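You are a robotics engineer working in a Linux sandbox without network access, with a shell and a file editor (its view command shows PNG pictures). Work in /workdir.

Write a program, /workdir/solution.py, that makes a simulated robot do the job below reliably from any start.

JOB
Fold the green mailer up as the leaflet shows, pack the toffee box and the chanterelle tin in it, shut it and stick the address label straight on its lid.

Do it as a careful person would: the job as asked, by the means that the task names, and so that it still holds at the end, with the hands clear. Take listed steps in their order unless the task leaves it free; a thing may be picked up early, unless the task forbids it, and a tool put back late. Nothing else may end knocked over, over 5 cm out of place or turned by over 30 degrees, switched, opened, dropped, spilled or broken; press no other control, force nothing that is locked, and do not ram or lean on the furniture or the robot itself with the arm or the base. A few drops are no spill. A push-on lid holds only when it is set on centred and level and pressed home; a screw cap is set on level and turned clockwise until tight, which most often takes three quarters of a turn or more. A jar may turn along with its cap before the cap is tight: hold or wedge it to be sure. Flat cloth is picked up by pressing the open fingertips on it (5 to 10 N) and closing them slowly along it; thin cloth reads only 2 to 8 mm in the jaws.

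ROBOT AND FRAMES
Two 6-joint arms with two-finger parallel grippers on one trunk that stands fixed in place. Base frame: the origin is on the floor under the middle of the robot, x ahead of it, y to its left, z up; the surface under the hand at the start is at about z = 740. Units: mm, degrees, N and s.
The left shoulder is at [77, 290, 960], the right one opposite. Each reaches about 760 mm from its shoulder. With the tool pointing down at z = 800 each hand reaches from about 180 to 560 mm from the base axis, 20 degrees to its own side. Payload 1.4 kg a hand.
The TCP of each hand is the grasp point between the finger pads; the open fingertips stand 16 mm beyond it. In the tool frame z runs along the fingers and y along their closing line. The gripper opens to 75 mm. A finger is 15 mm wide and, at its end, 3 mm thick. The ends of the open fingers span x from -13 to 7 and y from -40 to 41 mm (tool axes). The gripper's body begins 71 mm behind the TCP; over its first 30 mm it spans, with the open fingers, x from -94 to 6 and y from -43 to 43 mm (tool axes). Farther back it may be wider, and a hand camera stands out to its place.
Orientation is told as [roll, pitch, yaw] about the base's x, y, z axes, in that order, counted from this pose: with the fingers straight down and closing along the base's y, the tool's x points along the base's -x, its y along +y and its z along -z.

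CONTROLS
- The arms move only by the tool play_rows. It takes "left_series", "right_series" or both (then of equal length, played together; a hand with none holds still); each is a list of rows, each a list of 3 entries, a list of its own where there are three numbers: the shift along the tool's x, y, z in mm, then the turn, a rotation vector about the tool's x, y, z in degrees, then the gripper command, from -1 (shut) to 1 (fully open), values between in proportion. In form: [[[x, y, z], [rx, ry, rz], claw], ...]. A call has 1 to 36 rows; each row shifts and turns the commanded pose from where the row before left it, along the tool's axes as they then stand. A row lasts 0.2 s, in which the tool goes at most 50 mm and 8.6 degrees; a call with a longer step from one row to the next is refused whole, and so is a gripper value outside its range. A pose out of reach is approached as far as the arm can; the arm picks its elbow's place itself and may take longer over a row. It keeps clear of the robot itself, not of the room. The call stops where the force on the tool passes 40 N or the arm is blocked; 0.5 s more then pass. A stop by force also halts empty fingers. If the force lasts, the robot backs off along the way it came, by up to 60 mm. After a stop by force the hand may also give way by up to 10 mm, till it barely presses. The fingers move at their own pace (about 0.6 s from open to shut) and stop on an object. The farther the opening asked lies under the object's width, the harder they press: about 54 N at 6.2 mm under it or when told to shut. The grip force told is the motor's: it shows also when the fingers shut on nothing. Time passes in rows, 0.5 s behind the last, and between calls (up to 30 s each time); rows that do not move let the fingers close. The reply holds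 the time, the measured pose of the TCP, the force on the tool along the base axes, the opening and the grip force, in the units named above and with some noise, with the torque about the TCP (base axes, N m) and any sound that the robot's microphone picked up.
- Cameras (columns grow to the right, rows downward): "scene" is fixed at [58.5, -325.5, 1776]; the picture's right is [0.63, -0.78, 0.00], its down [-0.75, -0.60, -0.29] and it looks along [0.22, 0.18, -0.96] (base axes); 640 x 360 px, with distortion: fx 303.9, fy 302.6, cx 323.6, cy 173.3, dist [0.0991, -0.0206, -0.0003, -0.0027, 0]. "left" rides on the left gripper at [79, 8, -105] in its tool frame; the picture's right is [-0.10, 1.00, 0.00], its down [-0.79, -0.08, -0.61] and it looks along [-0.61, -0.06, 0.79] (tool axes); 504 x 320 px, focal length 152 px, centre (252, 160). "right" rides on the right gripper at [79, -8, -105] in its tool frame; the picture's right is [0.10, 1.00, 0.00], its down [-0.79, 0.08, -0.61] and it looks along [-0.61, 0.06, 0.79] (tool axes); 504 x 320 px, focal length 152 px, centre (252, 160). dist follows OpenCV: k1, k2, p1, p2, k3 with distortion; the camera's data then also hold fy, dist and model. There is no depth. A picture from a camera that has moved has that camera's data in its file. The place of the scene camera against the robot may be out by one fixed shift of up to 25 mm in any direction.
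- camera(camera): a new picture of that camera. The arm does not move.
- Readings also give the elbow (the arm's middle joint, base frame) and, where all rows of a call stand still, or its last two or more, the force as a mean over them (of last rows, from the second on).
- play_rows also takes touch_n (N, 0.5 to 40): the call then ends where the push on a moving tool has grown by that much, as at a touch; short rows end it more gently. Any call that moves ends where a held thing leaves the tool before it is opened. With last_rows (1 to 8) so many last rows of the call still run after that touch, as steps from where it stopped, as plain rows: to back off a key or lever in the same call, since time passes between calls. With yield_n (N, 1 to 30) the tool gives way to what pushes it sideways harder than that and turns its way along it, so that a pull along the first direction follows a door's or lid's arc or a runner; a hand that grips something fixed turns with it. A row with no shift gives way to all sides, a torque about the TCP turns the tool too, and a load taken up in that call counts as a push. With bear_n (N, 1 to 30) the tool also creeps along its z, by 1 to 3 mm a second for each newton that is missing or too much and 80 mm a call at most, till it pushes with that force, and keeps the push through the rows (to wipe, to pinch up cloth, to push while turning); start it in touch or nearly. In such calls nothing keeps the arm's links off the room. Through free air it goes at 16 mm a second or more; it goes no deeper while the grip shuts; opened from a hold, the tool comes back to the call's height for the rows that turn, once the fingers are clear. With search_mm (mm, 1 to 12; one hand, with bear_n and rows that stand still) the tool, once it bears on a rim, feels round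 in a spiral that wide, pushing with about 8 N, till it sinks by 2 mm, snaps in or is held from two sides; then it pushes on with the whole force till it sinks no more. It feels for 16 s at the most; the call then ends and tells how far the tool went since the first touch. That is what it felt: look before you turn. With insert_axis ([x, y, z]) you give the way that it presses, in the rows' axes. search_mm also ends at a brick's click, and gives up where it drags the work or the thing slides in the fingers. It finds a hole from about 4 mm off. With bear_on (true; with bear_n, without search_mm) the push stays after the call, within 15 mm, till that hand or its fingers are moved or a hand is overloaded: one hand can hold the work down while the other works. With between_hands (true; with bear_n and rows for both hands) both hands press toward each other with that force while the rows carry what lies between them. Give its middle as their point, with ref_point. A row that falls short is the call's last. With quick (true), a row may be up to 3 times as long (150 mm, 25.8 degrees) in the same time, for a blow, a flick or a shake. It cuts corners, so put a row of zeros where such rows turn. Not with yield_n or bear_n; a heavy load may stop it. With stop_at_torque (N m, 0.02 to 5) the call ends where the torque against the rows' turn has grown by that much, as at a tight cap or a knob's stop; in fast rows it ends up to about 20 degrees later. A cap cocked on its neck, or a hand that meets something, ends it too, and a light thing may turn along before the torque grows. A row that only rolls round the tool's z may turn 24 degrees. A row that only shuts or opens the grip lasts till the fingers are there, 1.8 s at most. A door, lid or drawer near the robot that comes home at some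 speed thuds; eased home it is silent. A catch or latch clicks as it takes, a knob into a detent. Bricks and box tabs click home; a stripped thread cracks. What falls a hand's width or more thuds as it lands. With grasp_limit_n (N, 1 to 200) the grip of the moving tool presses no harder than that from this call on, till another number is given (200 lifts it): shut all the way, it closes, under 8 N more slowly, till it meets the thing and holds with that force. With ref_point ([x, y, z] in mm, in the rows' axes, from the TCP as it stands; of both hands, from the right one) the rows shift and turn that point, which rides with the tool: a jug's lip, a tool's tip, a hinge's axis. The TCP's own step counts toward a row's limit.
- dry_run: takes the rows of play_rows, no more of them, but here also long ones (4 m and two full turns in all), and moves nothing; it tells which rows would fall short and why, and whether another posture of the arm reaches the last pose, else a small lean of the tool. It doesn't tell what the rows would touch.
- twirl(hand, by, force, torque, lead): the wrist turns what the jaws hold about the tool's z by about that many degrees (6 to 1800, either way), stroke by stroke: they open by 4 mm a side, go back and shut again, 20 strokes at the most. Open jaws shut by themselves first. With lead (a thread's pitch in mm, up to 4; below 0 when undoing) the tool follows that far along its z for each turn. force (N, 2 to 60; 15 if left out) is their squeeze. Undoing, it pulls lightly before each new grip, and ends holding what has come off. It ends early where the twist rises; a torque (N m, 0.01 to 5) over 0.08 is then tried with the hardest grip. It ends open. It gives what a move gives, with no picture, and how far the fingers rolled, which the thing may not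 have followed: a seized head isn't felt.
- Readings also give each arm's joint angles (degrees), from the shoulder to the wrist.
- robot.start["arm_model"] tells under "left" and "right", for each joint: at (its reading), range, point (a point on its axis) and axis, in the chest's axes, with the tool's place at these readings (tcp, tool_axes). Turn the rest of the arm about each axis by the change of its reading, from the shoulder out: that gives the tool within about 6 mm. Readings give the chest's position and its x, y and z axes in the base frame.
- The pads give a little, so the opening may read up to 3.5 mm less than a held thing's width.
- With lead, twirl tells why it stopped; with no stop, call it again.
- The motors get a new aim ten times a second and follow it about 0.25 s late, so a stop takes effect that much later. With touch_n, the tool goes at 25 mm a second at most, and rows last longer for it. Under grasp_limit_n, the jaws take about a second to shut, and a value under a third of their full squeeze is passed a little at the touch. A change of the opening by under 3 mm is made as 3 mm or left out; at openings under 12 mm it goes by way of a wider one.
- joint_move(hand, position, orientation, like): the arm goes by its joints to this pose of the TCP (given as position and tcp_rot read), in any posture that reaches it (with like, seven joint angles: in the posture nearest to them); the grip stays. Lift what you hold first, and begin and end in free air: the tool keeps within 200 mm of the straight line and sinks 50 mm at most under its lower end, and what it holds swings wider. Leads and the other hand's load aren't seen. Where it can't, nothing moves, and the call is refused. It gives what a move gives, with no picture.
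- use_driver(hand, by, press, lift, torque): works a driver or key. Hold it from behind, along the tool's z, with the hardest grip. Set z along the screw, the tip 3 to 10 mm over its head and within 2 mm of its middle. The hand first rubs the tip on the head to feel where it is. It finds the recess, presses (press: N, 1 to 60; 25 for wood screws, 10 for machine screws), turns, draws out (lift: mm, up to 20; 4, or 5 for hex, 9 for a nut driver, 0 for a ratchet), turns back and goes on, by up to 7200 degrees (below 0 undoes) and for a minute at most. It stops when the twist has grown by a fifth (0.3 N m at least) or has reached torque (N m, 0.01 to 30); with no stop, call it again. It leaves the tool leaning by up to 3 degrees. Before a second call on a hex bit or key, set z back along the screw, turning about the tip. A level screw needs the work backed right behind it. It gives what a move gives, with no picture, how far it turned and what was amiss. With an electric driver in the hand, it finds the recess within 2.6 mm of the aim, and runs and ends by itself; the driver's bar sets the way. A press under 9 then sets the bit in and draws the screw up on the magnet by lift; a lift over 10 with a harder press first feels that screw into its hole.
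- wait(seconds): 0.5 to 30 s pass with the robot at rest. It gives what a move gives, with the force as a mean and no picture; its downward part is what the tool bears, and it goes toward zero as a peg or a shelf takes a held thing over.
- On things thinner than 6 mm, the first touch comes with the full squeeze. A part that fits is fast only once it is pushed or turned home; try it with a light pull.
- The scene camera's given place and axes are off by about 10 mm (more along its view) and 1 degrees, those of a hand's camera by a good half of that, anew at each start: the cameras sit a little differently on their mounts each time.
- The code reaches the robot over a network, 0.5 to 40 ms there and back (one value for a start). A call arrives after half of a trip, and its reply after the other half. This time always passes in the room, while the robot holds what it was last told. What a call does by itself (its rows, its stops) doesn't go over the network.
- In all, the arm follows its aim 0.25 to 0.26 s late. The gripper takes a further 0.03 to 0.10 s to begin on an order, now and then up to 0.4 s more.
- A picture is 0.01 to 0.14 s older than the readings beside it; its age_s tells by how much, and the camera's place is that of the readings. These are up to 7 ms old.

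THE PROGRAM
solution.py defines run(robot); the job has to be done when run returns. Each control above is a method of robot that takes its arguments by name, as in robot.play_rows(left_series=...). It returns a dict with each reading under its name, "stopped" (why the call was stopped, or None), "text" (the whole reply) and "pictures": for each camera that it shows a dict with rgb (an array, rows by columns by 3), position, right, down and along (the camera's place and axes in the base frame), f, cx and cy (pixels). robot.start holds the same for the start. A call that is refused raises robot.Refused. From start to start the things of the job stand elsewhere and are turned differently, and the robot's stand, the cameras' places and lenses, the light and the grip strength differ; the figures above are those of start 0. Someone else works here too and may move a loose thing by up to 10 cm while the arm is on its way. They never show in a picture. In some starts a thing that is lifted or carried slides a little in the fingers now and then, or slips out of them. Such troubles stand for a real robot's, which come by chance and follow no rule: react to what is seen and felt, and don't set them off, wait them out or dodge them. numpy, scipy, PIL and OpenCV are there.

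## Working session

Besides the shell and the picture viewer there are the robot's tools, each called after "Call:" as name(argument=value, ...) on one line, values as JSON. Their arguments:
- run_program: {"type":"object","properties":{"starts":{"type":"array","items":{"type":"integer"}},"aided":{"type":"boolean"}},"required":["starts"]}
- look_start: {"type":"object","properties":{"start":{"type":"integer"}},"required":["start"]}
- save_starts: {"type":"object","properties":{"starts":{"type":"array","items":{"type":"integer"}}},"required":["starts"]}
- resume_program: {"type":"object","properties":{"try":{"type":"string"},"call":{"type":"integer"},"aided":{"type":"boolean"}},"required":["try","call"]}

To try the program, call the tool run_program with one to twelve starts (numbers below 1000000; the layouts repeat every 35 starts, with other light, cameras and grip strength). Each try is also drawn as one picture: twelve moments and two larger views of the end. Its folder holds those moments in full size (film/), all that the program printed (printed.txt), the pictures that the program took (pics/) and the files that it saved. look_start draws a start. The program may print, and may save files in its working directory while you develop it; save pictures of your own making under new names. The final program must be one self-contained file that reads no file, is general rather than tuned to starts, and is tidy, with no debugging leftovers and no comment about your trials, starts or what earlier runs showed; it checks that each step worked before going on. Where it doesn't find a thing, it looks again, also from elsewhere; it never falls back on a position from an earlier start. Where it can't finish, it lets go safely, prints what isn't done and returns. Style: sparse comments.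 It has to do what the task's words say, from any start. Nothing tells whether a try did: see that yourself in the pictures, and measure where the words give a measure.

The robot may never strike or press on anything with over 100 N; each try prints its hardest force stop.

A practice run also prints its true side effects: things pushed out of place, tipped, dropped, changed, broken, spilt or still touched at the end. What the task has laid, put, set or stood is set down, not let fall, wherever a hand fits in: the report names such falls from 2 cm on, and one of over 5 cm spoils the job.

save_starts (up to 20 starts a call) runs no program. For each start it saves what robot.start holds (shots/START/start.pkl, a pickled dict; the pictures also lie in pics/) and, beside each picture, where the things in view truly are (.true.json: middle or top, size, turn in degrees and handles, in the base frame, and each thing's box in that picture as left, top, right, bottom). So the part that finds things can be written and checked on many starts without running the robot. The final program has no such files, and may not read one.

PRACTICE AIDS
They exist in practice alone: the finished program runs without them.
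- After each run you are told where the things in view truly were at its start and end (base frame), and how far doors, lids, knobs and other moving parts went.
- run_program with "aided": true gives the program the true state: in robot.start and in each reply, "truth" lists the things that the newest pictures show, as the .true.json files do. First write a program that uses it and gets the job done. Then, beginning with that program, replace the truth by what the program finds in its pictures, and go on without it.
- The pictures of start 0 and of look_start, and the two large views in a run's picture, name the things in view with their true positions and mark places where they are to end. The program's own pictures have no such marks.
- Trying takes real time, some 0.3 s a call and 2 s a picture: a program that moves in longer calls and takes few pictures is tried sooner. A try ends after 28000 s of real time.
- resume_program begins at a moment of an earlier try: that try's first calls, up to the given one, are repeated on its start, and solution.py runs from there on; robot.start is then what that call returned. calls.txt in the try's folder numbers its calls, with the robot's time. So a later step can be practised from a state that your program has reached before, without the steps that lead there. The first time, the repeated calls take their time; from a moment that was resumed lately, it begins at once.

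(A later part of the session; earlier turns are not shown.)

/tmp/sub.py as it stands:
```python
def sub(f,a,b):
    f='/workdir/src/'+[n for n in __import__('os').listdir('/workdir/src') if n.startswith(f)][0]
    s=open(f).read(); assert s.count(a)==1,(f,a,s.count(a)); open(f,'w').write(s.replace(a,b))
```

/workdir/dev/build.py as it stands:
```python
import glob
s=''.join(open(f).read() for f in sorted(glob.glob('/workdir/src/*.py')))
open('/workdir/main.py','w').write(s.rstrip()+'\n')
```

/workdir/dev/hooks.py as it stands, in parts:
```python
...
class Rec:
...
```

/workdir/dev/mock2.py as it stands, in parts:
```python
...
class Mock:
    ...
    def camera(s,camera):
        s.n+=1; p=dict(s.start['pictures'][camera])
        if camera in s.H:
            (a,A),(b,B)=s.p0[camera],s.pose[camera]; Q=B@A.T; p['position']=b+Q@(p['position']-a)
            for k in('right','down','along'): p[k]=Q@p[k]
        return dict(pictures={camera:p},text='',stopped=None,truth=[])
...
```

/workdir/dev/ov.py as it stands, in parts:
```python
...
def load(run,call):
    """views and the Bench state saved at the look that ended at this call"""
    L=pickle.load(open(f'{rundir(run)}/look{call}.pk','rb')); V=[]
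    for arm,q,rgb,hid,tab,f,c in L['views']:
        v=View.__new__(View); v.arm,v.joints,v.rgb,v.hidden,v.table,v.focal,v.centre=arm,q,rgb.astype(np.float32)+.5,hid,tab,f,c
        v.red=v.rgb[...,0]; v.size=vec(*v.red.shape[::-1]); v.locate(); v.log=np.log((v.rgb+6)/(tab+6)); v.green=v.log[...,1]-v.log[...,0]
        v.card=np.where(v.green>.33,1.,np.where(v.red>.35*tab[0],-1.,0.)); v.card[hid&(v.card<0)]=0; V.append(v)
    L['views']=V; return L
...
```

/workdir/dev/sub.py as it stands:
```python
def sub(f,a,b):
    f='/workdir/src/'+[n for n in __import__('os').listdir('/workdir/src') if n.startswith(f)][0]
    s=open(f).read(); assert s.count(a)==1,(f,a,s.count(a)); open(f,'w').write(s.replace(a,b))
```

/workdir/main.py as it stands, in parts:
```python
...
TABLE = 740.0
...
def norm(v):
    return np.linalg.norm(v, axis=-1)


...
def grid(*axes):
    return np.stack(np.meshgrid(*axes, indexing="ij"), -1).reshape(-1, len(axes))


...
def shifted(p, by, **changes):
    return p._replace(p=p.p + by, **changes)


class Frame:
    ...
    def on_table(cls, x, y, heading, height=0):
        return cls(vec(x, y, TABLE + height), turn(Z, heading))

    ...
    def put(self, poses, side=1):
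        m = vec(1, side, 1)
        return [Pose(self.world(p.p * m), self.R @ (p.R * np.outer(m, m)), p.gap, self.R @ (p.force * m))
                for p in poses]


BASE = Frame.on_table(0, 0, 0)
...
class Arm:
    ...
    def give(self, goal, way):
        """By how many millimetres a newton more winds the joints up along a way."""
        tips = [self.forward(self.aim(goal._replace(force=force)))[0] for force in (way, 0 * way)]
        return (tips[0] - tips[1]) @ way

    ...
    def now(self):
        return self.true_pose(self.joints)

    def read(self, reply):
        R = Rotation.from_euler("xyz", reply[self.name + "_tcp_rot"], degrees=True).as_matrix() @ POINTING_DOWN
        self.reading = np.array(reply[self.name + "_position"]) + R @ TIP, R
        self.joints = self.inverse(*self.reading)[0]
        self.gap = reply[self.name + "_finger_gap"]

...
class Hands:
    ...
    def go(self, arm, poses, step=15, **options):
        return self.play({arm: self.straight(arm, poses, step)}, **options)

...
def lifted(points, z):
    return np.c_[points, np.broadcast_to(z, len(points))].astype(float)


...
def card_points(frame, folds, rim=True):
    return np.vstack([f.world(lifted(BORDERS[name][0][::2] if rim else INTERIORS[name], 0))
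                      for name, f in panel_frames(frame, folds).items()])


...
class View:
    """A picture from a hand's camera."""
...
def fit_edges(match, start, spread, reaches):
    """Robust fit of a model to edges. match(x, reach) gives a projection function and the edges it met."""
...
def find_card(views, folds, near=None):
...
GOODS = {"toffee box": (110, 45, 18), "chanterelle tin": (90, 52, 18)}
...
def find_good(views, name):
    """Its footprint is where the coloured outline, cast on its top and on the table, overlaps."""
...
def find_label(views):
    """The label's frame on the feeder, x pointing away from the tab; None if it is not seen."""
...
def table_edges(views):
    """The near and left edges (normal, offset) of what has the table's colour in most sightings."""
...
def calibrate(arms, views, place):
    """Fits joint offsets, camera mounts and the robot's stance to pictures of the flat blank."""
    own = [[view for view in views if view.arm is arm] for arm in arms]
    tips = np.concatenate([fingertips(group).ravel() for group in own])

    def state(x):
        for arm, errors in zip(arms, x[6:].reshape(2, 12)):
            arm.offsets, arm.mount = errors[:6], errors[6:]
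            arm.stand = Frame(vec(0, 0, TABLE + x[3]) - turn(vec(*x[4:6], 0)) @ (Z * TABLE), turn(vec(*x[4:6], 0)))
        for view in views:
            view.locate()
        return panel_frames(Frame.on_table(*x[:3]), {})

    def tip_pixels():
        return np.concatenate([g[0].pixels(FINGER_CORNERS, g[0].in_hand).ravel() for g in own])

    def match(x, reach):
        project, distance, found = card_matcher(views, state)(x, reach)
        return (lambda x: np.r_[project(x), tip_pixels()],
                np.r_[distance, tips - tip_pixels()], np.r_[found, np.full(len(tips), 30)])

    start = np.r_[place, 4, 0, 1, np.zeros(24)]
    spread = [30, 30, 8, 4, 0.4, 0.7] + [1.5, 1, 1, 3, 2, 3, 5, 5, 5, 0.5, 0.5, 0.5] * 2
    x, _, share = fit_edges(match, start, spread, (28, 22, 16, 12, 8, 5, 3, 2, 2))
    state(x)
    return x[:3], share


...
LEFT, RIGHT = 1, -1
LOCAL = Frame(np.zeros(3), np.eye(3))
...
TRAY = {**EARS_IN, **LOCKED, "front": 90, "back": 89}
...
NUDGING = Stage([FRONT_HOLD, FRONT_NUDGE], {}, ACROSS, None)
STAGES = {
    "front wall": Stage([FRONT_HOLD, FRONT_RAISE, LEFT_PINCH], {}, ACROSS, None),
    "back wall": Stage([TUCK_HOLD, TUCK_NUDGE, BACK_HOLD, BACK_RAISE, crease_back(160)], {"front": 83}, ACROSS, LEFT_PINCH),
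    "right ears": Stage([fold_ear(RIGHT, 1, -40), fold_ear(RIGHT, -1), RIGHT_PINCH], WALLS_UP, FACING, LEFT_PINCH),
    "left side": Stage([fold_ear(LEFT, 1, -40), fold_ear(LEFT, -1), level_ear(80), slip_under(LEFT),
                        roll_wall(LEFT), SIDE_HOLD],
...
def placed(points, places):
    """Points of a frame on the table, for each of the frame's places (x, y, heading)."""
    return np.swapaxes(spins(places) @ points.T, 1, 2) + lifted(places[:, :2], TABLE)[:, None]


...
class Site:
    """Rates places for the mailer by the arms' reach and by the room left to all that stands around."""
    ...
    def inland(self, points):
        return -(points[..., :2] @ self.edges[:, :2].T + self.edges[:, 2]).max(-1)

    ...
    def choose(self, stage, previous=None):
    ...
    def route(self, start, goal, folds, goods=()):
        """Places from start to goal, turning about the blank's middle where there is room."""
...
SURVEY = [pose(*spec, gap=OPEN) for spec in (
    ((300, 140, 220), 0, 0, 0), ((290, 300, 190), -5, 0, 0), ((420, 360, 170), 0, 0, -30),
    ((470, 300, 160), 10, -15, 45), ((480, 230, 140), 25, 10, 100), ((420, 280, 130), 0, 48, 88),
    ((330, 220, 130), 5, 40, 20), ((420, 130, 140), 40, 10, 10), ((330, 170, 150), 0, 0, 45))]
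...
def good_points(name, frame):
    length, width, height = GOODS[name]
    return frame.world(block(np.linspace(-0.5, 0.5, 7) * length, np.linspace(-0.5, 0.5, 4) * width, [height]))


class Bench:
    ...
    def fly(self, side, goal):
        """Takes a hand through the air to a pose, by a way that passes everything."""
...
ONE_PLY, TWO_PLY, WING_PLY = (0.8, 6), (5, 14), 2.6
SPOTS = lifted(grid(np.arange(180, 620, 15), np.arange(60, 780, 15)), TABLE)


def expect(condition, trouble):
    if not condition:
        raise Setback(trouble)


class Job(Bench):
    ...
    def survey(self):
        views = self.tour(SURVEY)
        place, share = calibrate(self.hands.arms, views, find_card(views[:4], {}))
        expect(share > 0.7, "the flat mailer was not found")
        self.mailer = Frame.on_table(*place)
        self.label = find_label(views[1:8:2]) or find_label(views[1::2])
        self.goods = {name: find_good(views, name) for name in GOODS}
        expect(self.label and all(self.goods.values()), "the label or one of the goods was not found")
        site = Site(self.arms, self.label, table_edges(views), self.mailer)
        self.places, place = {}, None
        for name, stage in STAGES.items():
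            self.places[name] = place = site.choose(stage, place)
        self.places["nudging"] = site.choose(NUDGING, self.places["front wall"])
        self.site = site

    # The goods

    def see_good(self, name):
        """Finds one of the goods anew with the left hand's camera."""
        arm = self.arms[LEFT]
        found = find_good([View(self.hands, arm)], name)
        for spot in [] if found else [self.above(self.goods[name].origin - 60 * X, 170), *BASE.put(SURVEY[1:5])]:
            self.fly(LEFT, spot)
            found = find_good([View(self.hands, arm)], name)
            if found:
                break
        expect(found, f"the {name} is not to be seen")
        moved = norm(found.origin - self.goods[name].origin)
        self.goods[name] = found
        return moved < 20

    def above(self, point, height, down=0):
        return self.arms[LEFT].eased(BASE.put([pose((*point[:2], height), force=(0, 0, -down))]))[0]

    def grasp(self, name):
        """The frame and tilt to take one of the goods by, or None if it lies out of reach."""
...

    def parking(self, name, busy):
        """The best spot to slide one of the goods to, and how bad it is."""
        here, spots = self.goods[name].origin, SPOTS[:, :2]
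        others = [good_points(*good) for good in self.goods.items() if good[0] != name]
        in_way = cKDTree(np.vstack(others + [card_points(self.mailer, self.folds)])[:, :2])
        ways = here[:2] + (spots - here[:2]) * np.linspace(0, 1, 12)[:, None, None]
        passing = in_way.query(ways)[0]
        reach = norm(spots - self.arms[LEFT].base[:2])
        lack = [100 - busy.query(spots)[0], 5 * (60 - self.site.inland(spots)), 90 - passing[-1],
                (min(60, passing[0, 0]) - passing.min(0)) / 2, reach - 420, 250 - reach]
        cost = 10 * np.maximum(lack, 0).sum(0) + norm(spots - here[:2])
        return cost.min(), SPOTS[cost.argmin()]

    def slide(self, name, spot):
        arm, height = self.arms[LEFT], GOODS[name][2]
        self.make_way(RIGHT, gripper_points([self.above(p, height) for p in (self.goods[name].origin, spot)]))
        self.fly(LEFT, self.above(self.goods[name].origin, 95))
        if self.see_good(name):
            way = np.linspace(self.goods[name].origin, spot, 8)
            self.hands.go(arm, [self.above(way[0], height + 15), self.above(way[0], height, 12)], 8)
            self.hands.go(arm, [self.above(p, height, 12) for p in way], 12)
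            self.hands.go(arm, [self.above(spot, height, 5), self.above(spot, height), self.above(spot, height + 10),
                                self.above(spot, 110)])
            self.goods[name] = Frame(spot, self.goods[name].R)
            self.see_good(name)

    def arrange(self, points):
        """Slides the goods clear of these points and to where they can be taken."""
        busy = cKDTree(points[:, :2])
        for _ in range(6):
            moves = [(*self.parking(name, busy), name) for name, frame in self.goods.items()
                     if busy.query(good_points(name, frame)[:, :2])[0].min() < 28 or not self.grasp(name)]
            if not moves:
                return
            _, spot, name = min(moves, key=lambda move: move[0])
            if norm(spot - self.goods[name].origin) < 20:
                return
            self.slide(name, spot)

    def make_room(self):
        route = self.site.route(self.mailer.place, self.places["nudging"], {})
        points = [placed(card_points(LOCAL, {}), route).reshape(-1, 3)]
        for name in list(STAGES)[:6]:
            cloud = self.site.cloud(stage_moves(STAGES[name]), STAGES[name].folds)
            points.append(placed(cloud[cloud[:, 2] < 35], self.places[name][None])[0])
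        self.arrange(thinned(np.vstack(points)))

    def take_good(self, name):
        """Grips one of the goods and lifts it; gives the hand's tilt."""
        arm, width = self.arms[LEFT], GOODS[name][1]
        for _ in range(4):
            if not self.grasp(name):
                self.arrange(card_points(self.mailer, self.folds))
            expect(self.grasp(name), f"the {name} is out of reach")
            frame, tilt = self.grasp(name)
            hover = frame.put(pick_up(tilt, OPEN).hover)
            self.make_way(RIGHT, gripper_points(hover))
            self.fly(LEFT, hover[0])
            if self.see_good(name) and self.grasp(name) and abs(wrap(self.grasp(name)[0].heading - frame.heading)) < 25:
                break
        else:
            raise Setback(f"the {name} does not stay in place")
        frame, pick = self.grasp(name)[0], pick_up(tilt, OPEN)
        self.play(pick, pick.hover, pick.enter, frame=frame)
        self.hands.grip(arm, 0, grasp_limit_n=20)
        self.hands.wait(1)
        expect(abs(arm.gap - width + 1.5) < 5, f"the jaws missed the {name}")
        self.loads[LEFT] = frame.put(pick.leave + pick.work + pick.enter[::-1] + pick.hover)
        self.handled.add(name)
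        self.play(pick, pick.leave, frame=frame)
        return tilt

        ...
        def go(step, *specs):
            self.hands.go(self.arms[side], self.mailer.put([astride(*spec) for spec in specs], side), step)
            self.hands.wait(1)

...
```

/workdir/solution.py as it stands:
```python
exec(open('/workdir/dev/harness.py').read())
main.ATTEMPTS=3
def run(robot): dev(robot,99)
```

```bash
cd /workdir; cp -r src /tmp/src_100; cat > /tmp/e.py <<'E'
exec(open('/tmp/sub.py').read())
sub('b','''    x, _, share = fit_edges(match, start, spread, (28, 22, 16, 12, 8, 5, 3, 2, 2))
    state(x)
    return x[:3], share
''','''    x, _, share = fit_edges(match, start, spread, (28, 22, 16, 12, 8, 5, 3, 2, 2))
    state(x if share > 0.7 else start)
    return Frame.on_table(*x[:3]) if share > 0.7 else None
''')
sub('b','''    """Fits joint offsets, camera mounts and the robot's stance to pictures of the flat blank."""''',
'''    """Fits joint offsets, camera mounts and the robot's stance to pictures of the flat blank; gives its frame."""''')
sub('f','''        place, share = calibrate(self.hands.arms, views, find_card(views[:4], {}))
        expect(share > 0.7, "the flat mailer was not found")
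        self.mailer = Frame.on_table(*place)
        self.label = find_label(views[1:8:2]) or find_label(views[1::2])
        self.goods = {name: find_good(views, name) for name in GOODS}
        expect(self.label and all(self.goods.values()), "the label or one of the goods was not found")
        site = Site(self.arms, self.label, table_edges(views), self.mailer)
        self.places, place = {}, None
        for name, stage in STAGES.items():
            self.places[name] = place = site.choose(stage, place)
        self.places["nudging"] = site.choose(NUDGING, self.places["front wall"])
        self.site = site
''','''        mailer = calibrate(self.hands.arms, views, find_card(views, {}))
        expect(mailer, "the flat mailer was not found")
        label = find_label(views[1:8:2]) or find_label(views[1::2])
        expect(label, "the label was not found")
        self.mailer, self.label, self.site = mailer, label, Site(self.arms, label, table_edges(views), mailer)
        self.places, place = {}, None
        for name, stage in STAGES.items():
            self.places[name] = place = self.site.choose(stage, place)
        self.places["nudging"] = self.site.choose(NUDGING, self.places["front wall"])
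        for name in GOODS:
            self.goods[name] = find_good(views, name) or self.seek(name, LOOKOUTS.mean(0))
''')
sub('f','''    def see_good(self, name):
        """Finds one of the goods anew with the left hand's camera."""
        arm = self.arms[LEFT]
        found = find_good([View(self.hands, arm)], name)
        for spot in [] if found else [self.above(self.goods[name].origin - 60 * X, 170), *BASE.put(SURVEY[1:5])]:
            self.fly(LEFT, spot)
            found = find_good([View(self.hands, arm)], name)
            if found:
                break
        expect(found, f"the {name} is not to be seen")
        moved = norm(found.origin - self.goods[name].origin)
        self.goods[name] = found
        return moved < 20
''','''    def seek(self, name, around):
        """Looks for one of the goods with the left hand's camera, if need be all over that side of the table."""
        found = find_good([View(self.hands, self.arms[LEFT])], name)
        for spot in [around - 40 * X, *LOOKOUTS[np.argsort(norm(LOOKOUTS - around))]]:
            if not found:
                self.fly(LEFT, self.above(spot, 170))
                found = find_good([View(self.hands, self.arms[LEFT])], name)
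        expect(found, f"the {name} is not to be seen")
        return found

    def see_good(self, name):
        """Finds one of the goods anew; False if it did not lie where it was expected."""
        expected = self.goods[name].origin
        self.goods[name] = self.seek(name, expected)
        return norm(self.goods[name].origin - expected) < 20
''')
sub('f','''SPOTS = lifted(grid(np.arange(180, 620, 15), np.arange(60, 780, 15)), TABLE)
''','''SPOTS = lifted(grid(np.arange(180, 620, 15), np.arange(60, 780, 15)), TABLE)
LOOKOUTS = lifted(grid((280, 420, 560), (140, 290, 440, 590)), TABLE)
''')
sub('f','''            way = np.linspace(self.goods[name].origin, spot, 8)
            self.hands.go(arm, [self.above(way[0], height + 15), self.above(way[0], height, 12)], 8)
            self.hands.go(arm, [self.above(p, height, 12) for p in way], 12)
''','''            way = np.linspace(self.goods[name].origin, spot, 8)
            heights = np.linspace(self.feel_top(way[0], height), height, 8)
            self.hands.go(arm, [self.above(p, z, 12) for p, z in zip(way, heights)], 12)
''')
sub('f','''    def slide(self, name, spot):
''','''    def feel_top(self, point, height):
        """Sets the fingertip straight down on something of about this height; gives the height it met."""
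        arm = self.arms[LEFT]
        self.hands.go(arm, [self.above(point, height + 15)])
        for _ in range(3):
            top = self.above(point, height)
            self.hands.go(arm, [shifted(top, -Z * (4 + 4 * arm.give(top, -Z)))], 8)
            height = arm.now.p[2] - TABLE
            if arm.now.p[2] > arm.goal.p[2] + 3:
                break
        return height

    def slide(self, name, spot):
''')
sub('f','''    def arrange(self, points):
        """Slides the goods clear of these points and to where they can be taken."""
        busy = cKDTree(points[:, :2])
        for _ in range(6):
            moves = [(*self.parking(name, busy), name) for name, frame in self.goods.items()
                     if busy.query(good_points(name, frame)[:, :2])[0].min() < 28 or not self.grasp(name)]
            if not moves:
                return
            _, spot, name = min(moves, key=lambda move: move[0])
            if norm(spot - self.goods[name].origin) < 20:
                return
            self.slide(name, spot)
''','''    def arrange(self, points, wanted=None):
        """Slides the goods clear of these points, and the wanted one to where it can be taken."""
        def distance(name, points):
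            return cKDTree(points[:, :2]).query(good_points(name, self.goods[name])[:, :2])[0].min()

        for _ in range(6):
            moves = [(*self.parking(name, points), name) for name in self.goods
                     if distance(name, points) < 28 or name == wanted and not self.grasp(name)]
            if not moves:
                return
            _, spot, name = min(moves, key=lambda move: move[0])
            way = np.linspace(self.goods[name].origin, spot, 20)
            for other in set(self.goods) - {name}:
                if distance(other, way) < min(50, distance(other, way[:1]) - 5):
                    name, spot = other, self.parking(other, np.vstack([points, way]))[1]
            if norm(spot - self.goods[name].origin) < 20:
                return
            self.slide(name, spot)
''')
sub('f','''    def parking(self, name, busy):
        """The best spot to slide one of the goods to, and how bad it is."""
        here, spots = self.goods[name].origin, SPOTS[:, :2]
''','''    def parking(self, name, points):
        """How bad the best spot is that one of the goods can be slid to, clear of these points; and that spot."""
        here, spots, busy = self.goods[name].origin, SPOTS[:, :2], cKDTree(points[:, :2])
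''')
sub('f','''self.arrange(card_points(self.mailer, self.folds))''','''self.arrange(card_points(self.mailer, self.folds), name)''')
E
python3 /tmp/e.py; python3 dev/build.py
cat > /tmp/park.py <<'E'
import os; os.environ['OMP_NUM_THREADS']='1'; os.environ['OPENBLAS_NUM_THREADS']='1'
import sys,json; os.makedirs('/tmp/mock',exist_ok=True); os.chdir('/tmp/mock'); sys.path.insert(0,'/workdir/dev')
exec(open('/workdir/dev/harness.py').read()); from mock2 import Mock
def dry(st):
    r=Rec(Mock(st)); J=Job(r); T={}
    for f in glob.glob(f'/workdir/shots/{st}/pics/*.true.json'):
        for t in json.load(open(f))['things']: T[t['name']]=t
    l=T['address label']; m=T['green mailer']; J.mailer=Frame.on_table(*m['centre'][:2],m['yaw']+90); J.label=Frame.on_table(*l['centre'][:2],l['yaw']+90,75)
    J.goods={n:Frame.on_table(*T[n]['centre'][:2],T[n]['yaw']) for n in GOODS}
    near=np.clip(min(min(g.origin[0] for g in J.goods.values())-70,l['centre'][0]-70,m['centre'][0]-90),170,315)
    J.site=Site(J.arms,J.label,np.array([[-1,0,near],[0,1,-l['centre'][1]-820]]),J.mailer); f=f'/tmp/mock/plan{st}.pk'
    if os.path.exists(f): J.places=pickle.load(open(f,'rb'))
    else:
        J.places={}; p=None
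        for n,s in STAGES.items(): J.places[n]=p=J.site.choose(s,p)
        J.places['nudging']=J.site.choose(NUDGING,J.places['front wall'])
        pickle.dump(J.places,open(f,'wb'))
    out=[]
    def slide(n,spot):
        way=np.linspace(J.goods[n].origin,spot,30); pts=np.vstack([good_points(n,Frame(p,J.goods[n].R)) for p in way])[:,:2]; t=cKDTree(pts)
        o=[t.query(good_points(*g)[:,:2])[0].min() for g in J.goods.items() if g[0]!=n]+[999]
        out.append(f'{n[:3]}{J.goods[n].origin[:2].astype(int)}>{spot[:2].astype(int)} o{o[0]:.0f} b{t.query(card_points(J.mailer,J.folds)[:,:2])[0].min():.0f} e{J.site.inland(spot):.0f}'); J.goods[n]=Frame(spot,J.goods[n].R)
    J.slide=slide; J.make_room()
    rt=J.site.route(J.mailer.place,J.places['nudging'],{},J.goods.values()); t=cKDTree(placed(card_points(LOCAL,{}),rt).reshape(-1,3)[:,:2])
    out.append('| route '+str([round(t.query(good_points(*g)[:,:2])[0].min()) for g in J.goods.items()])+' |')
    J.mailer=Frame.on_table(*J.places['packing']); J.folds=dict(TRAY)
    for n in GOODS:
        if not J.grasp(n): J.arrange(card_points(J.mailer,J.folds),n)
        if not J.grasp(n): out.append('NOGRASP '+n)
        del J.goods[n]
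    print(st,*out,flush=True)
for st in sys.argv[1:]: dry(int(st))
E
rm -f /tmp/mock/plan*.pk; time (python3 /tmp/park.py $(seq 0 2 34) > /tmp/p0.txt & python3 /tmp/park.py $(seq 1 2 34) > /tmp/p1.txt; wait); sort -n /tmp/p0.txt /tmp/p1.txt
```

```text
0 tof[475 174]>[480 330] o13 b45 e72 | route [86, 100] |
1 cha[305 362]>[300 390] o105 b27 e67 tof[461 317]>[480 390] o115 b14 e67 | route [62, 55] |
2 tof[450 341]>[465 360] o62 b101 e64 cha[338 261]>[345 360] o46 b99 e64 | route [88, 110] |
3 cha[511 172]>[465 210] o45 b29 e150 | route [74, 1] |
4 cha[395 333]>[375 390] o119 b74 e60 tof[608 248]>[510 360] o30 b8 e103 | route [95, 104] |
5 cha[404 250]>[375 390] o71 b56 e65 | route [74, 100] |
6 cha[369 421]>[375 465] o112 b139 e64 tof[558 404]>[510 465] o57 b73 e64 | route [76, 86] |
7 cha[416 262]>[480 330] o62 b109 e65 | route [50, 61] |
8 cha[362 292]>[360 345] o51 b46 e62 | route [76, 48] |
9 tof[448 443]>[405 405] o93 b14 e67 | route [14, 50] |
10 cha[458 313]>[480 315] o50 b129 e67 | route [47, 40] |
11 tof[458 122]>[480 315] o42 b13 e62 cha[310 124]>[315 315] o59 b35 e62 | route [80, 84] |
12 tof[545 323]>[495 390] o37 b14 e76 | route [43, 26] |
13 tof[435 302]>[480 330] o30 b164 e64 cha[321 255]>[315 330] o75 b72 e64 | route [89, 68] |
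14 tof[394 369]>[345 465] o30 b42 e70 | route [85, 153] |
15 tof[600 389]>[585 480] o51 b20 e66 | route [65, 37] | cha[447 499]>[390 480] o58 b152 e66 tof[585 480]>[480 390] o22 b38 e156
16 cha[412 383]>[375 390] o56 b155 e60 | route [62, 92] |
17 cha[377 292]>[375 375] o48 b123 e68 tof[501 246]>[510 360] o56 b98 e86 | route [81, 115] |
18 cha[531 426]>[375 540] o78 b57 e60 | route [128, 173] | tof[685 481]>[465 405] o65 b206 e150
19 | route [41, 23] |
20 cha[316 350]>[315 420] o68 b125 e69 tof[441 236]>[465 420] o63 b8 e69 | route [104, 98] |
21 cha[318 368]>[255 465] o73 b57 e85 tof[487 345]>[390 525] o44 b67 e61 | route [149, 89] |
22 tof[387 278]>[375 330] o54 b44 e67 | route [54, 5] |
23 tof[485 296]>[465 375] o78 b144 e64 cha[368 184]>[360 360] o51 b32 e62 | route [103, 100] |
24 cha[513 121]>[465 375] o23 b39 e73 | route [38, 113] |
25 cha[288 382]>[285 420] o80 b77 e67 tof[463 336]>[435 435] o65 b28 e71 | route [68, 62] |
26 tof[376 330]>[300 360] o66 b100 e72 | route [59, 4] | cha[258 207]>[315 270] o999 b28 e127
27 | route [96, 113] |
28 | route [128, 39] |
29 cha[374 446]>[375 540] o68 b46 e63 tof[543 460]>[450 450] o27 b24 e146 | route [29, 130] |
30 cha[299 189]>[315 345] o146 b39 e70 tof[546 130]>[480 345] o57 b48 e70 | route [98, 91] |
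31 tof[585 331]>[420 510] o2 b2 e59 | route [105, 117] |
32 cha[460 387]>[360 405] o78 b34 e58 | route [31, 57] |
33 cha[373 217]>[480 315] o70 b43 e59 | route [43, 51] | tof[608 235]>[450 165] o21 b82 e147
34 cha[517 452]>[375 555] o111 b123 e60 tof[672 307]>[450 435] o58 b11 e135 | route [74, 178] |
real	5m18.624s
user	9m44.448s
sys	0m39.101s
```

```bash
cd /workdir; python3 /tmp/dry.py 18 31 2>&1 | tail -12 | cut -c1-250; cat solution.py
```

```text
   slide cha [531. 426.] [375. 540.]
   slide tof [685. 481.] [465. 405.]
18 near 315: 1@8/2s 2@29/4s 3@53/0s 4@65/0s 5@78/0s 6@88/0s 7@103/0s 8@123/1s 9@133/0s 10@176/0s 11@194/0s 12@205/0s 13@213/0s [(410, -50, 90), (410, -50, 90), (410, -50, 90), (422, 145, 5)] [40, 40, 40, 40, 40, 40, 40, 40, 40] (25, 90) legs [9, 10] 
   slide tof [585. 331.] [420. 510.]
   fly right n=30 rows 15 c 51 8 10 -> [-135.   30.   40.]
31 near 311: 1@8/2s 2@36/7s 3@60/0s 4@72/1s 5@85/0s 6@95/0s 7@109/0s 8@122/0s 9@132/0s 10@177/0s 11@195/0s 12@206/0s 13@214/0s [(398, -35, 90), (398, -35, 85), (398, -35, 90), (398, 100, 10)] [40, 40, 40, 40, 40, 40, 40, 40, 40] (25, 90) legs [16, 14
exec(open('/workdir/dev/harness.py').read())
main.ATTEMPTS=3
def run(robot): dev(robot,99)
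```

Call:
run_program(starts=[53,66,85,59], aided=true)

```text
start 53: the program ran to its end; ended at 806 s after 382 calls; force stops 0; side effects: none; picture: runs/101_start53/film.png
truly, at the start (base frame, mm): green mailer middle [512.0, 132.0, 741.0], turned 62.0 degrees; toffee box middle [685.0, 481.0, 749.0], turned -49.0 degrees; green mailer inside top [508.0, 134.0, 743.0], turned 62.0 degrees; chanterelle tin middle [531.0, 426.0, 749.0], turned 10.0 degrees; address label middle [614.0, -210.0, 815.0], turned -65.0 degrees; green mailer left back ear middle [383.0, 70.0, 741.0], turned to 0.0 degrees (shut 90.0, open 0.0); green mailer left lid wing middle [310.0, 120.0, 741.0], turned to 0.0 degrees (shut 90.0, open 0.0); green mailer left inner wall middle [423.0, -37.0, 741.0], turned to 0.0 degrees (shut 90.0, open 0.0); green mailer tuck flap middle [287.0, 250.0, 741.0], turned to -0.0 degrees (shut 90.0, open 0.0); green mailer left wall top middle [439.0, -8.0, 741.0], turned to 0.0 degrees (shut 90.0, open 0.0); green mailer lid middle [359.0, 212.0, 741.0], turned to -0.0 degrees (shut 90.0, open 0.0); green mailer left outer wall middle [454.0, 22.0, 741.0], turned to -0.0 degrees (shut 90.0, open 0.0); green mailer right lid wing middle [407.0, 305.0, 741.0], turned to 0.0 degrees (shut 90.0, open 0.0); green mailer back wall middle [435.0, 172.0, 741.0], turned to -0.0 degrees (shut 90.0, open 0.0); green mailer right back ear middle [489.0, 274.0, 741.0], turned to 0.0 degrees (shut 90.0, open 0.0); green mailer left front ear middle [534.0, -10.0, 741.0], turned to -0.0 degrees (shut 90.0, open 0.0)
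truly, at the end (base frame, mm): address label middle [394.0, -55.0, 803.0], turned -88.0 degrees; green mailer left wall top middle [389.0, 50.0, 803.0], turned to 90.3 degrees (shut 90.0, open 0.0); green mailer right wall top middle [397.0, -131.0, 802.0], turned to 92.8 degrees (shut 90.0, open 0.0); green mailer right outer wall middle [397.0, -134.0, 772.0], turned to 89.6 degrees (shut 90.0, open 0.0); green mailer left outer wall middle [389.0, 53.0, 772.0], turned to 89.5 degrees (shut 90.0, open 0.0); green mailer right inner wall middle [397.0, -127.0, 772.0], turned to 86.5 degrees (shut 90.0, open 0.0); green mailer left inner wall middle [389.0, 46.0, 772.0], turned to 89.0 degrees (shut 90.0, open 0.0); green mailer lid middle [394.0, -40.0, 800.0], turned to 91.3 degrees (shut 90.0, open 0.0); green mailer front wall middle [336.0, -43.0, 772.0], turned to 89.3 degrees (shut 90.0, open 0.0); flower wreath middle [510.0, -473.0, 818.0], turned -90.0 degrees; label feeder middle [637.0, -199.0, 777.0], turned -65.0 degrees; flower wreath middle [510.0, -587.0, 818.0], turned -90.0 degrees; peg dancer middle [420.0, -610.0, 766.0], turned -97.0 degrees
truly, parts that move: green mailer left back ear turns from 90 (shut) to 0 (open) degrees: 0 at the start, -71.6 to 136.6 on the way, 89.5 at the end; green mailer left lid wing turns from 90 (shut) to 0 (open) degrees: 0 at the start, 0 to 172 on the way, 103.1 at the end; green mailer left inner wall turns from 90 (shut) to 0 (open) degrees: 0 at the start, 0 to 111.2 on the way, 89 at the end; green mailer tuck flap turns from 90 (shut) to 0 (open) degrees: -0 at the start, -0 to 120.3 on the way, 88.3 at the end; green mailer left wall top turns from 90 (shut) to 0 (open) degrees: 0 at the start, -0.1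 to 93.4 on the way, 90.3 at the end; green mailer lid turns from 90 (shut) to 0 (open) degrees: -0 at the start, -65 to 91.5 on the way, 91.3 at the end; green mailer left outer wall turns from 90 (shut) to 0 (open) degrees: -0 at the start, -0.2 to 90.4 on the way, 89.5 at the end; green mailer right lid wing turns from 90 (shut) to 0 (open) degrees: 0 at the start, -1.7 to 172 on the way, 98.2 at the end
13 ok 376 label [  0. -15.  63.] -1.0 [801.0, 805.0] lid 91.3

start 66: the program ran to its end; ended at 803 s after 363 calls; force stops 1, the hardest at 42 N; side effects: none; picture: runs/101_start66/film.png
truly, at the start (base frame, mm): green mailer middle [401.0, 155.0, 741.0], turned -105.0 degrees; toffee box middle [585.0, 331.0, 749.0], turned -172.0 degrees; green mailer inside top [405.0, 154.0, 743.0], turned -105.0 degrees; chanterelle tin middle [565.0, 503.0, 749.0], turned -173.0 degrees; address label middle [538.0, -251.0, 815.0], turned -90.0 degrees; green mailer right front ear middle [288.0, 66.0, 741.0], turned to -0.0 degrees (shut 90.0, open 0.0); green mailer right inner wall middle [351.0, -30.0, 741.0], turned to 0.0 degrees (shut 90.0, open 0.0); green mailer right wall top middle [360.0, 3.0, 741.0], turned to 0.0 degrees (shut 90.0, open 0.0); green mailer right outer wall middle [368.0, 35.0, 741.0], turned to -0.0 degrees (shut 90.0, open 0.0); green mailer left front ear middle [348.0, 288.0, 741.0], turned to -0.0 degrees (shut 90.0, open 0.0); green mailer front wall middle [317.0, 178.0, 741.0], turned to 0.0 degrees (shut 90.0, open 0.0); green mailer right back ear middle [454.0, 22.0, 741.0], turned to 0.0 degrees (shut 90.0, open 0.0); green mailer left outer wall middle [433.0, 275.0, 741.0], turned to -0.0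 degrees (shut 90.0, open 0.0); green mailer left wall top middle [442.0, 307.0, 741.0], turned to 0.0 degrees (shut 90.0, open 0.0); green mailer left inner wall middle [451.0, 340.0, 741.0], turned to 0.0 degrees (shut 90.0, open 0.0); green mailer left back ear middle [513.0, 244.0, 741.0], turned to 0.0 degrees (shut 90.0, open 0.0)
truly, at the end (base frame, mm): address label middle [360.0, -66.0, 803.0], turned -95.0 degrees; green mailer right wall top middle [356.0, -140.0, 802.0], turned to 90.9 degrees (shut 90.0, open 0.0); green mailer left wall top middle [374.0, 40.0, 803.0], turned to 88.2 degrees (shut 90.0, open 0.0); green mailer right outer wall middle [356.0, -143.0, 772.0], turned to 89.5 degrees (shut 90.0, open 0.0); green mailer right inner wall middle [356.0, -136.0, 772.0], turned to 88.4 degrees (shut 90.0, open 0.0); green mailer left outer wall middle [374.0, 43.0, 772.0], turned to 89.5 degrees (shut 90.0, open 0.0); green mailer left inner wall middle [373.0, 36.0, 773.0], turned to 91.2 degrees (shut 90.0, open 0.0); green mailer lid middle [365.0, -50.0, 800.0], turned to 91.3 degrees (shut 90.0, open 0.0); green mailer front wall middle [308.0, -44.0, 772.0], turned to 89.3 degrees (shut 90.0, open 0.0); flower wreath middle [460.0, -473.0, 818.0], turned -90.0 degrees; label feeder middle [564.0, -251.0, 777.0], turned -90.0 degrees; peg dancer middle [370.0, -610.0, 766.0], turned -97.0 degrees
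truly, parts that move: green mailer right front ear turns from 90 (shut) to 0 (open) degrees: -0 at the start, -10.4 to 137.3 on the way, 89.5 at the end; green mailer right inner wall turns from 90 (shut) to 0 (open) degrees: 0 at the start, 0 to 108.7 on the way, 88.4 at the end; green mailer right wall top turns from 90 (shut) to 0 (open) degrees: 0 at the start, -0.4 to 91.5 on the way, 90.9 at the end; green mailer right outer wall turns from 90 (shut) to 0 (open) degrees: -0 at the start, -0 to 90.4 on the way, 89.5 at the end; green mailer left front ear turns from 90 (shut) to 0 (open) degrees: -0 at the start, -10.4 to 134.7 on the way, 89.5 at the end; green mailer front wall turns from 90 (shut) to 0 (open) degrees: 0 at the start, 0 to 139.9 on the way, 89.3 at the end; green mailer right back ear turns from 90 (shut) to 0 (open) degrees: 0 at the start, -77.9 to 141.4 on the way, 89.5 at the end; green mailer left outer wall turns from 90 (shut) to 0 (open) degrees: -0 at the start, -0 to 90.4 on the way, 89.5 at the end
13 ok 357 label [ -3. -16.  63.] 1.0 [801.0, 804.0] lid 91.3

start 85: the program ran to its end; ended at 851 s after 395 calls; force stops 0; side effects: none; picture: runs/101_start85/film.png
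truly, at the start (base frame, mm): green mailer middle [386.0, 220.0, 741.0], turned 42.0 degrees; toffee box middle [600.0, 389.0, 749.0], turned 117.0 degrees; green mailer inside top [383.0, 223.0, 743.0], turned 42.0 degrees; chanterelle tin middle [447.0, 499.0, 749.0], turned -53.0 degrees; address label middle [372.0, -274.0, 815.0], turned -96.0 degrees; green mailer left inner wall middle [244.0, 92.0, 741.0], turned to 0.0 degrees (shut 90.0, open 0.0); green mailer left wall top middle [269.0, 114.0, 741.0], turned to 0.0 degrees (shut 90.0, open 0.0); green mailer left front ear middle [358.0, 79.0, 741.0], turned to -0.0 degrees (shut 90.0, open 0.0); green mailer lid middle [270.0, 348.0, 741.0], turned to -0.0 degrees (shut 90.0, open 0.0); green mailer left outer wall middle [294.0, 137.0, 741.0], turned to -0.0 degrees (shut 90.0, open 0.0); green mailer back wall middle [327.0, 285.0, 741.0], turned to -0.0 degrees (shut 90.0, open 0.0); green mailer left lid wing middle [192.0, 278.0, 741.0], turned to 0.0 degrees (shut 90.0, open 0.0); green mailer left back ear middle [243.0, 206.0, 741.0], turned to 0.0 degrees (shut 90.0, open 0.0); green mailer tuck flap middle [215.0, 408.0, 741.0], turned to -0.0 degrees (shut 90.0, open 0.0); green mailer right lid wing middle [347.0, 419.0, 741.0], turned to 0.0 degrees (shut 90.0, open 0.0); green mailer right back ear middle [413.0, 361.0, 741.0], turned to 0.0 degrees (shut 90.0, open 0.0)
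truly, at the end (base frame, mm): address label middle [381.0, -57.0, 803.0], turned -88.0 degrees; label feeder middle [398.0, -277.0, 777.0], turned -96.0 degrees; green mailer left wall top middle [378.0, 53.0, 803.0], turned to 89.8 degrees (shut 90.0, open 0.0); green mailer right wall top middle [388.0, -127.0, 803.0], turned to 90.2 degrees (shut 90.0, open 0.0); green mailer left outer wall middle [378.0, 57.0, 772.0], turned to 89.5 degrees (shut 90.0, open 0.0); green mailer left inner wall middle [378.0, 50.0, 773.0], turned to 89.5 degrees (shut 90.0, open 0.0); green mailer right outer wall middle [388.0, -130.0, 772.0], turned to 89.5 degrees (shut 90.0, open 0.0); green mailer right inner wall middle [388.0, -123.0, 772.0], turned to 89.1 degrees (shut 90.0, open 0.0); flower wreath middle [410.0, -423.0, 818.0], turned -90.0 degrees; green mailer lid middle [383.0, -37.0, 800.0], turned to 91.5 degrees (shut 90.0, open 0.0); green mailer front wall middle [326.0, -40.0, 772.0], turned to 89.5 degrees (shut 90.0, open 0.0)
truly, parts that move: green mailer left inner wall turns from 90 (shut) to 0 (open) degrees: 0 at the start, 0 to 110.7 on the way, 89.5 at the end; green mailer left wall top turns from 90 (shut) to 0 (open) degrees: 0 at the start, 0 to 93.2 on the way, 89.8 at the end; green mailer left front ear turns from 90 (shut) to 0 (open) degrees: -0 at the start, -9.7 to 134.2 on the way, 89.5 at the end; green mailer lid turns from 90 (shut) to 0 (open) degrees: -0 at the start, -68.1 to 91.5 on the way, 91.5 at the end; green mailer left outer wall turns from 90 (shut) to 0 (open) degrees: -0 at the start, -0 to 90.4 on the way, 89.5 at the end; green mailer back wall turns from 90 (shut) to 0 (open) degrees: -0 at the start, -0 to 160.2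 on the way, 91 at the end; green mailer left lid wing turns from 90 (shut) to 0 (open) degrees: 0 at the start, 0 to 172 on the way, 103.1 at the end; green mailer left back ear turns from 90 (shut) to 0 (open) degrees: 0 at the start, -75.9 to 134.7 on the way, 89.5 at the end
13 ok 389 label [ -3. -20.  63.] -1.0 [801.0, 805.0] lid 91.5

start 59: the program ran to its end; ended at 523 s after 229 calls; force stops 0; side effects: parcel right front ear is still touched; parcel right back ear is still touched; parcel left side is still touched; parcel left inner is still touched; picture: runs/101_start59/film.png
truly, at the start (base frame, mm): green mailer middle [354.0, -96.0, 741.0], turned -92.0 degrees; toffee box middle [631.0, 183.0, 749.0], turned -8.0 degrees; green mailer inside top [358.0, -96.0, 743.0], turned -92.0 degrees; chanterelle tin middle [513.0, 121.0, 749.0], turned 71.0 degrees; address label middle [553.0, -372.0, 815.0], turned -72.0 degrees; green mailer right front ear middle [265.0, -208.0, 741.0], turned to -0.0 degrees (shut 90.0, open 0.0); green mailer front wall middle [267.0, -93.0, 741.0], turned to -0.0 degrees (shut 90.0, open 0.0); green mailer right outer wall middle [350.0, -220.0, 741.0], turned to -0.0 degrees (shut 90.0, open 0.0); green mailer right wall top middle [349.0, -254.0, 741.0], turned to 0.0 degrees (shut 90.0, open 0.0); green mailer right inner wall middle [348.0, -287.0, 741.0], turned to 0.0 degrees (shut 90.0, open 0.0); green mailer right back ear middle [436.0, -214.0, 741.0], turned to 0.0 degrees (shut 90.0, open 0.0); green mailer back wall middle [441.0, -99.0, 741.0], turned to -0.0 degrees (shut 90.0, open 0.0); green mailer left front ear middle [272.0, 21.0, 741.0], turned to -0.0 degrees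 (shut 90.0, open 0.0); green mailer left outer wall middle [358.0, 28.0, 741.0], turned to -0.0 degrees (shut 90.0, open 0.0); green mailer left wall top middle [359.0, 62.0, 741.0], turned to 0.0 degrees (shut 90.0, open 0.0); green mailer left back ear middle [443.0, 16.0, 741.0], turned to 0.0 degrees (shut 90.0, open 0.0)
truly, at the end (base frame, mm): green mailer middle [393.0, -52.0, 741.0], turned -95.0 degrees; toffee box middle [631.0, 183.0, 749.0], turned -8.0 degrees; green mailer inside top [397.0, -52.0, 743.0], turned -95.0 degrees; address label middle [553.0, -372.0, 815.0], turned -72.0 degrees; green mailer right back ear middle [418.0, -143.0, 771.0], turned to 90.9 degrees (shut 90.0, open 0.0); green mailer left inner wall middle [400.0, 35.0, 772.0], turned to 88.4 degrees (shut 90.0, open 0.0); green mailer left outer wall middle [400.0, 41.0, 772.0], turned to 90.4 degrees (shut 90.0, open 0.0); green mailer left wall top middle [400.0, 37.0, 802.0], turned to 92.1 degrees (shut 90.0, open 0.0); green mailer left front ear middle [368.0, 41.0, 771.0], turned to 89.9 degrees (shut 90.0, open 0.0); green mailer right outer wall middle [383.0, -175.0, 742.0], turned to 0.1 degrees (shut 90.0, open 0.0); green mailer right front ear middle [354.0, -139.0, 771.0], turned to 89.8 degrees (shut 90.0, open 0.0); green mailer right wall top middle [380.0, -209.0, 743.0], turned to 28.2 degrees (shut 90.0, open 0.0); green mailer back wall middle [450.0, -56.0, 772.0], turned to 88.7 degrees (shut 90.0, open 0.0); green mailer right inner wall middle [378.0, -237.0, 761.0], turned to 3.6 degrees (shut 90.0, open 0.0); green mailer front wall middle [336.0, -47.0, 772.0], turned to 89.1 degrees (shut 90.0, open 0.0); green mailer right lid wing middle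 [475.0, -163.0, 847.0], turned to 0.4 degrees (shut 90.0, open 0.0)
truly, parts that move: green mailer right front ear turns from 90 (shut) to 0 (open) degrees: -0 at the start, -19.3 to 135.5 on the way, 89.8 at the end; green mailer front wall turns from 90 (shut) to 0 (open) degrees: -0 at the start, -0 to 143.4 on the way, 89.1 at the end; green mailer right outer wall turns from 90 (shut) to 0 (open) degrees: -0 at the start, -0.1 to 4.8 on the way, 0.1 at the end; green mailer right wall top turns from 90 (shut) to 0 (open) degrees: 0 at the start, 0 to 28.8 on the way, 28.2 at the end; green mailer right inner wall turns from 90 (shut) to 0 (open) degrees: 0 at the start, 0 to 5.9 on the way, 3.6 at the end; green mailer right back ear turns from 90 (shut) to 0 (open) degrees: 0 at the start, -74.1 to 116.1 on the way, 90.9 at the end; green mailer back wall turns from 90 (shut) to 0 (open) degrees: -0 at the start, -0 to 159.7 on the way, 88.7 at the end; green mailer left front ear turns from 90 (shut) to 0 (open) degrees: -0 at the start, -19.3 to 139.1 on the way, 89.9 at the end
7 FAIL 229
```

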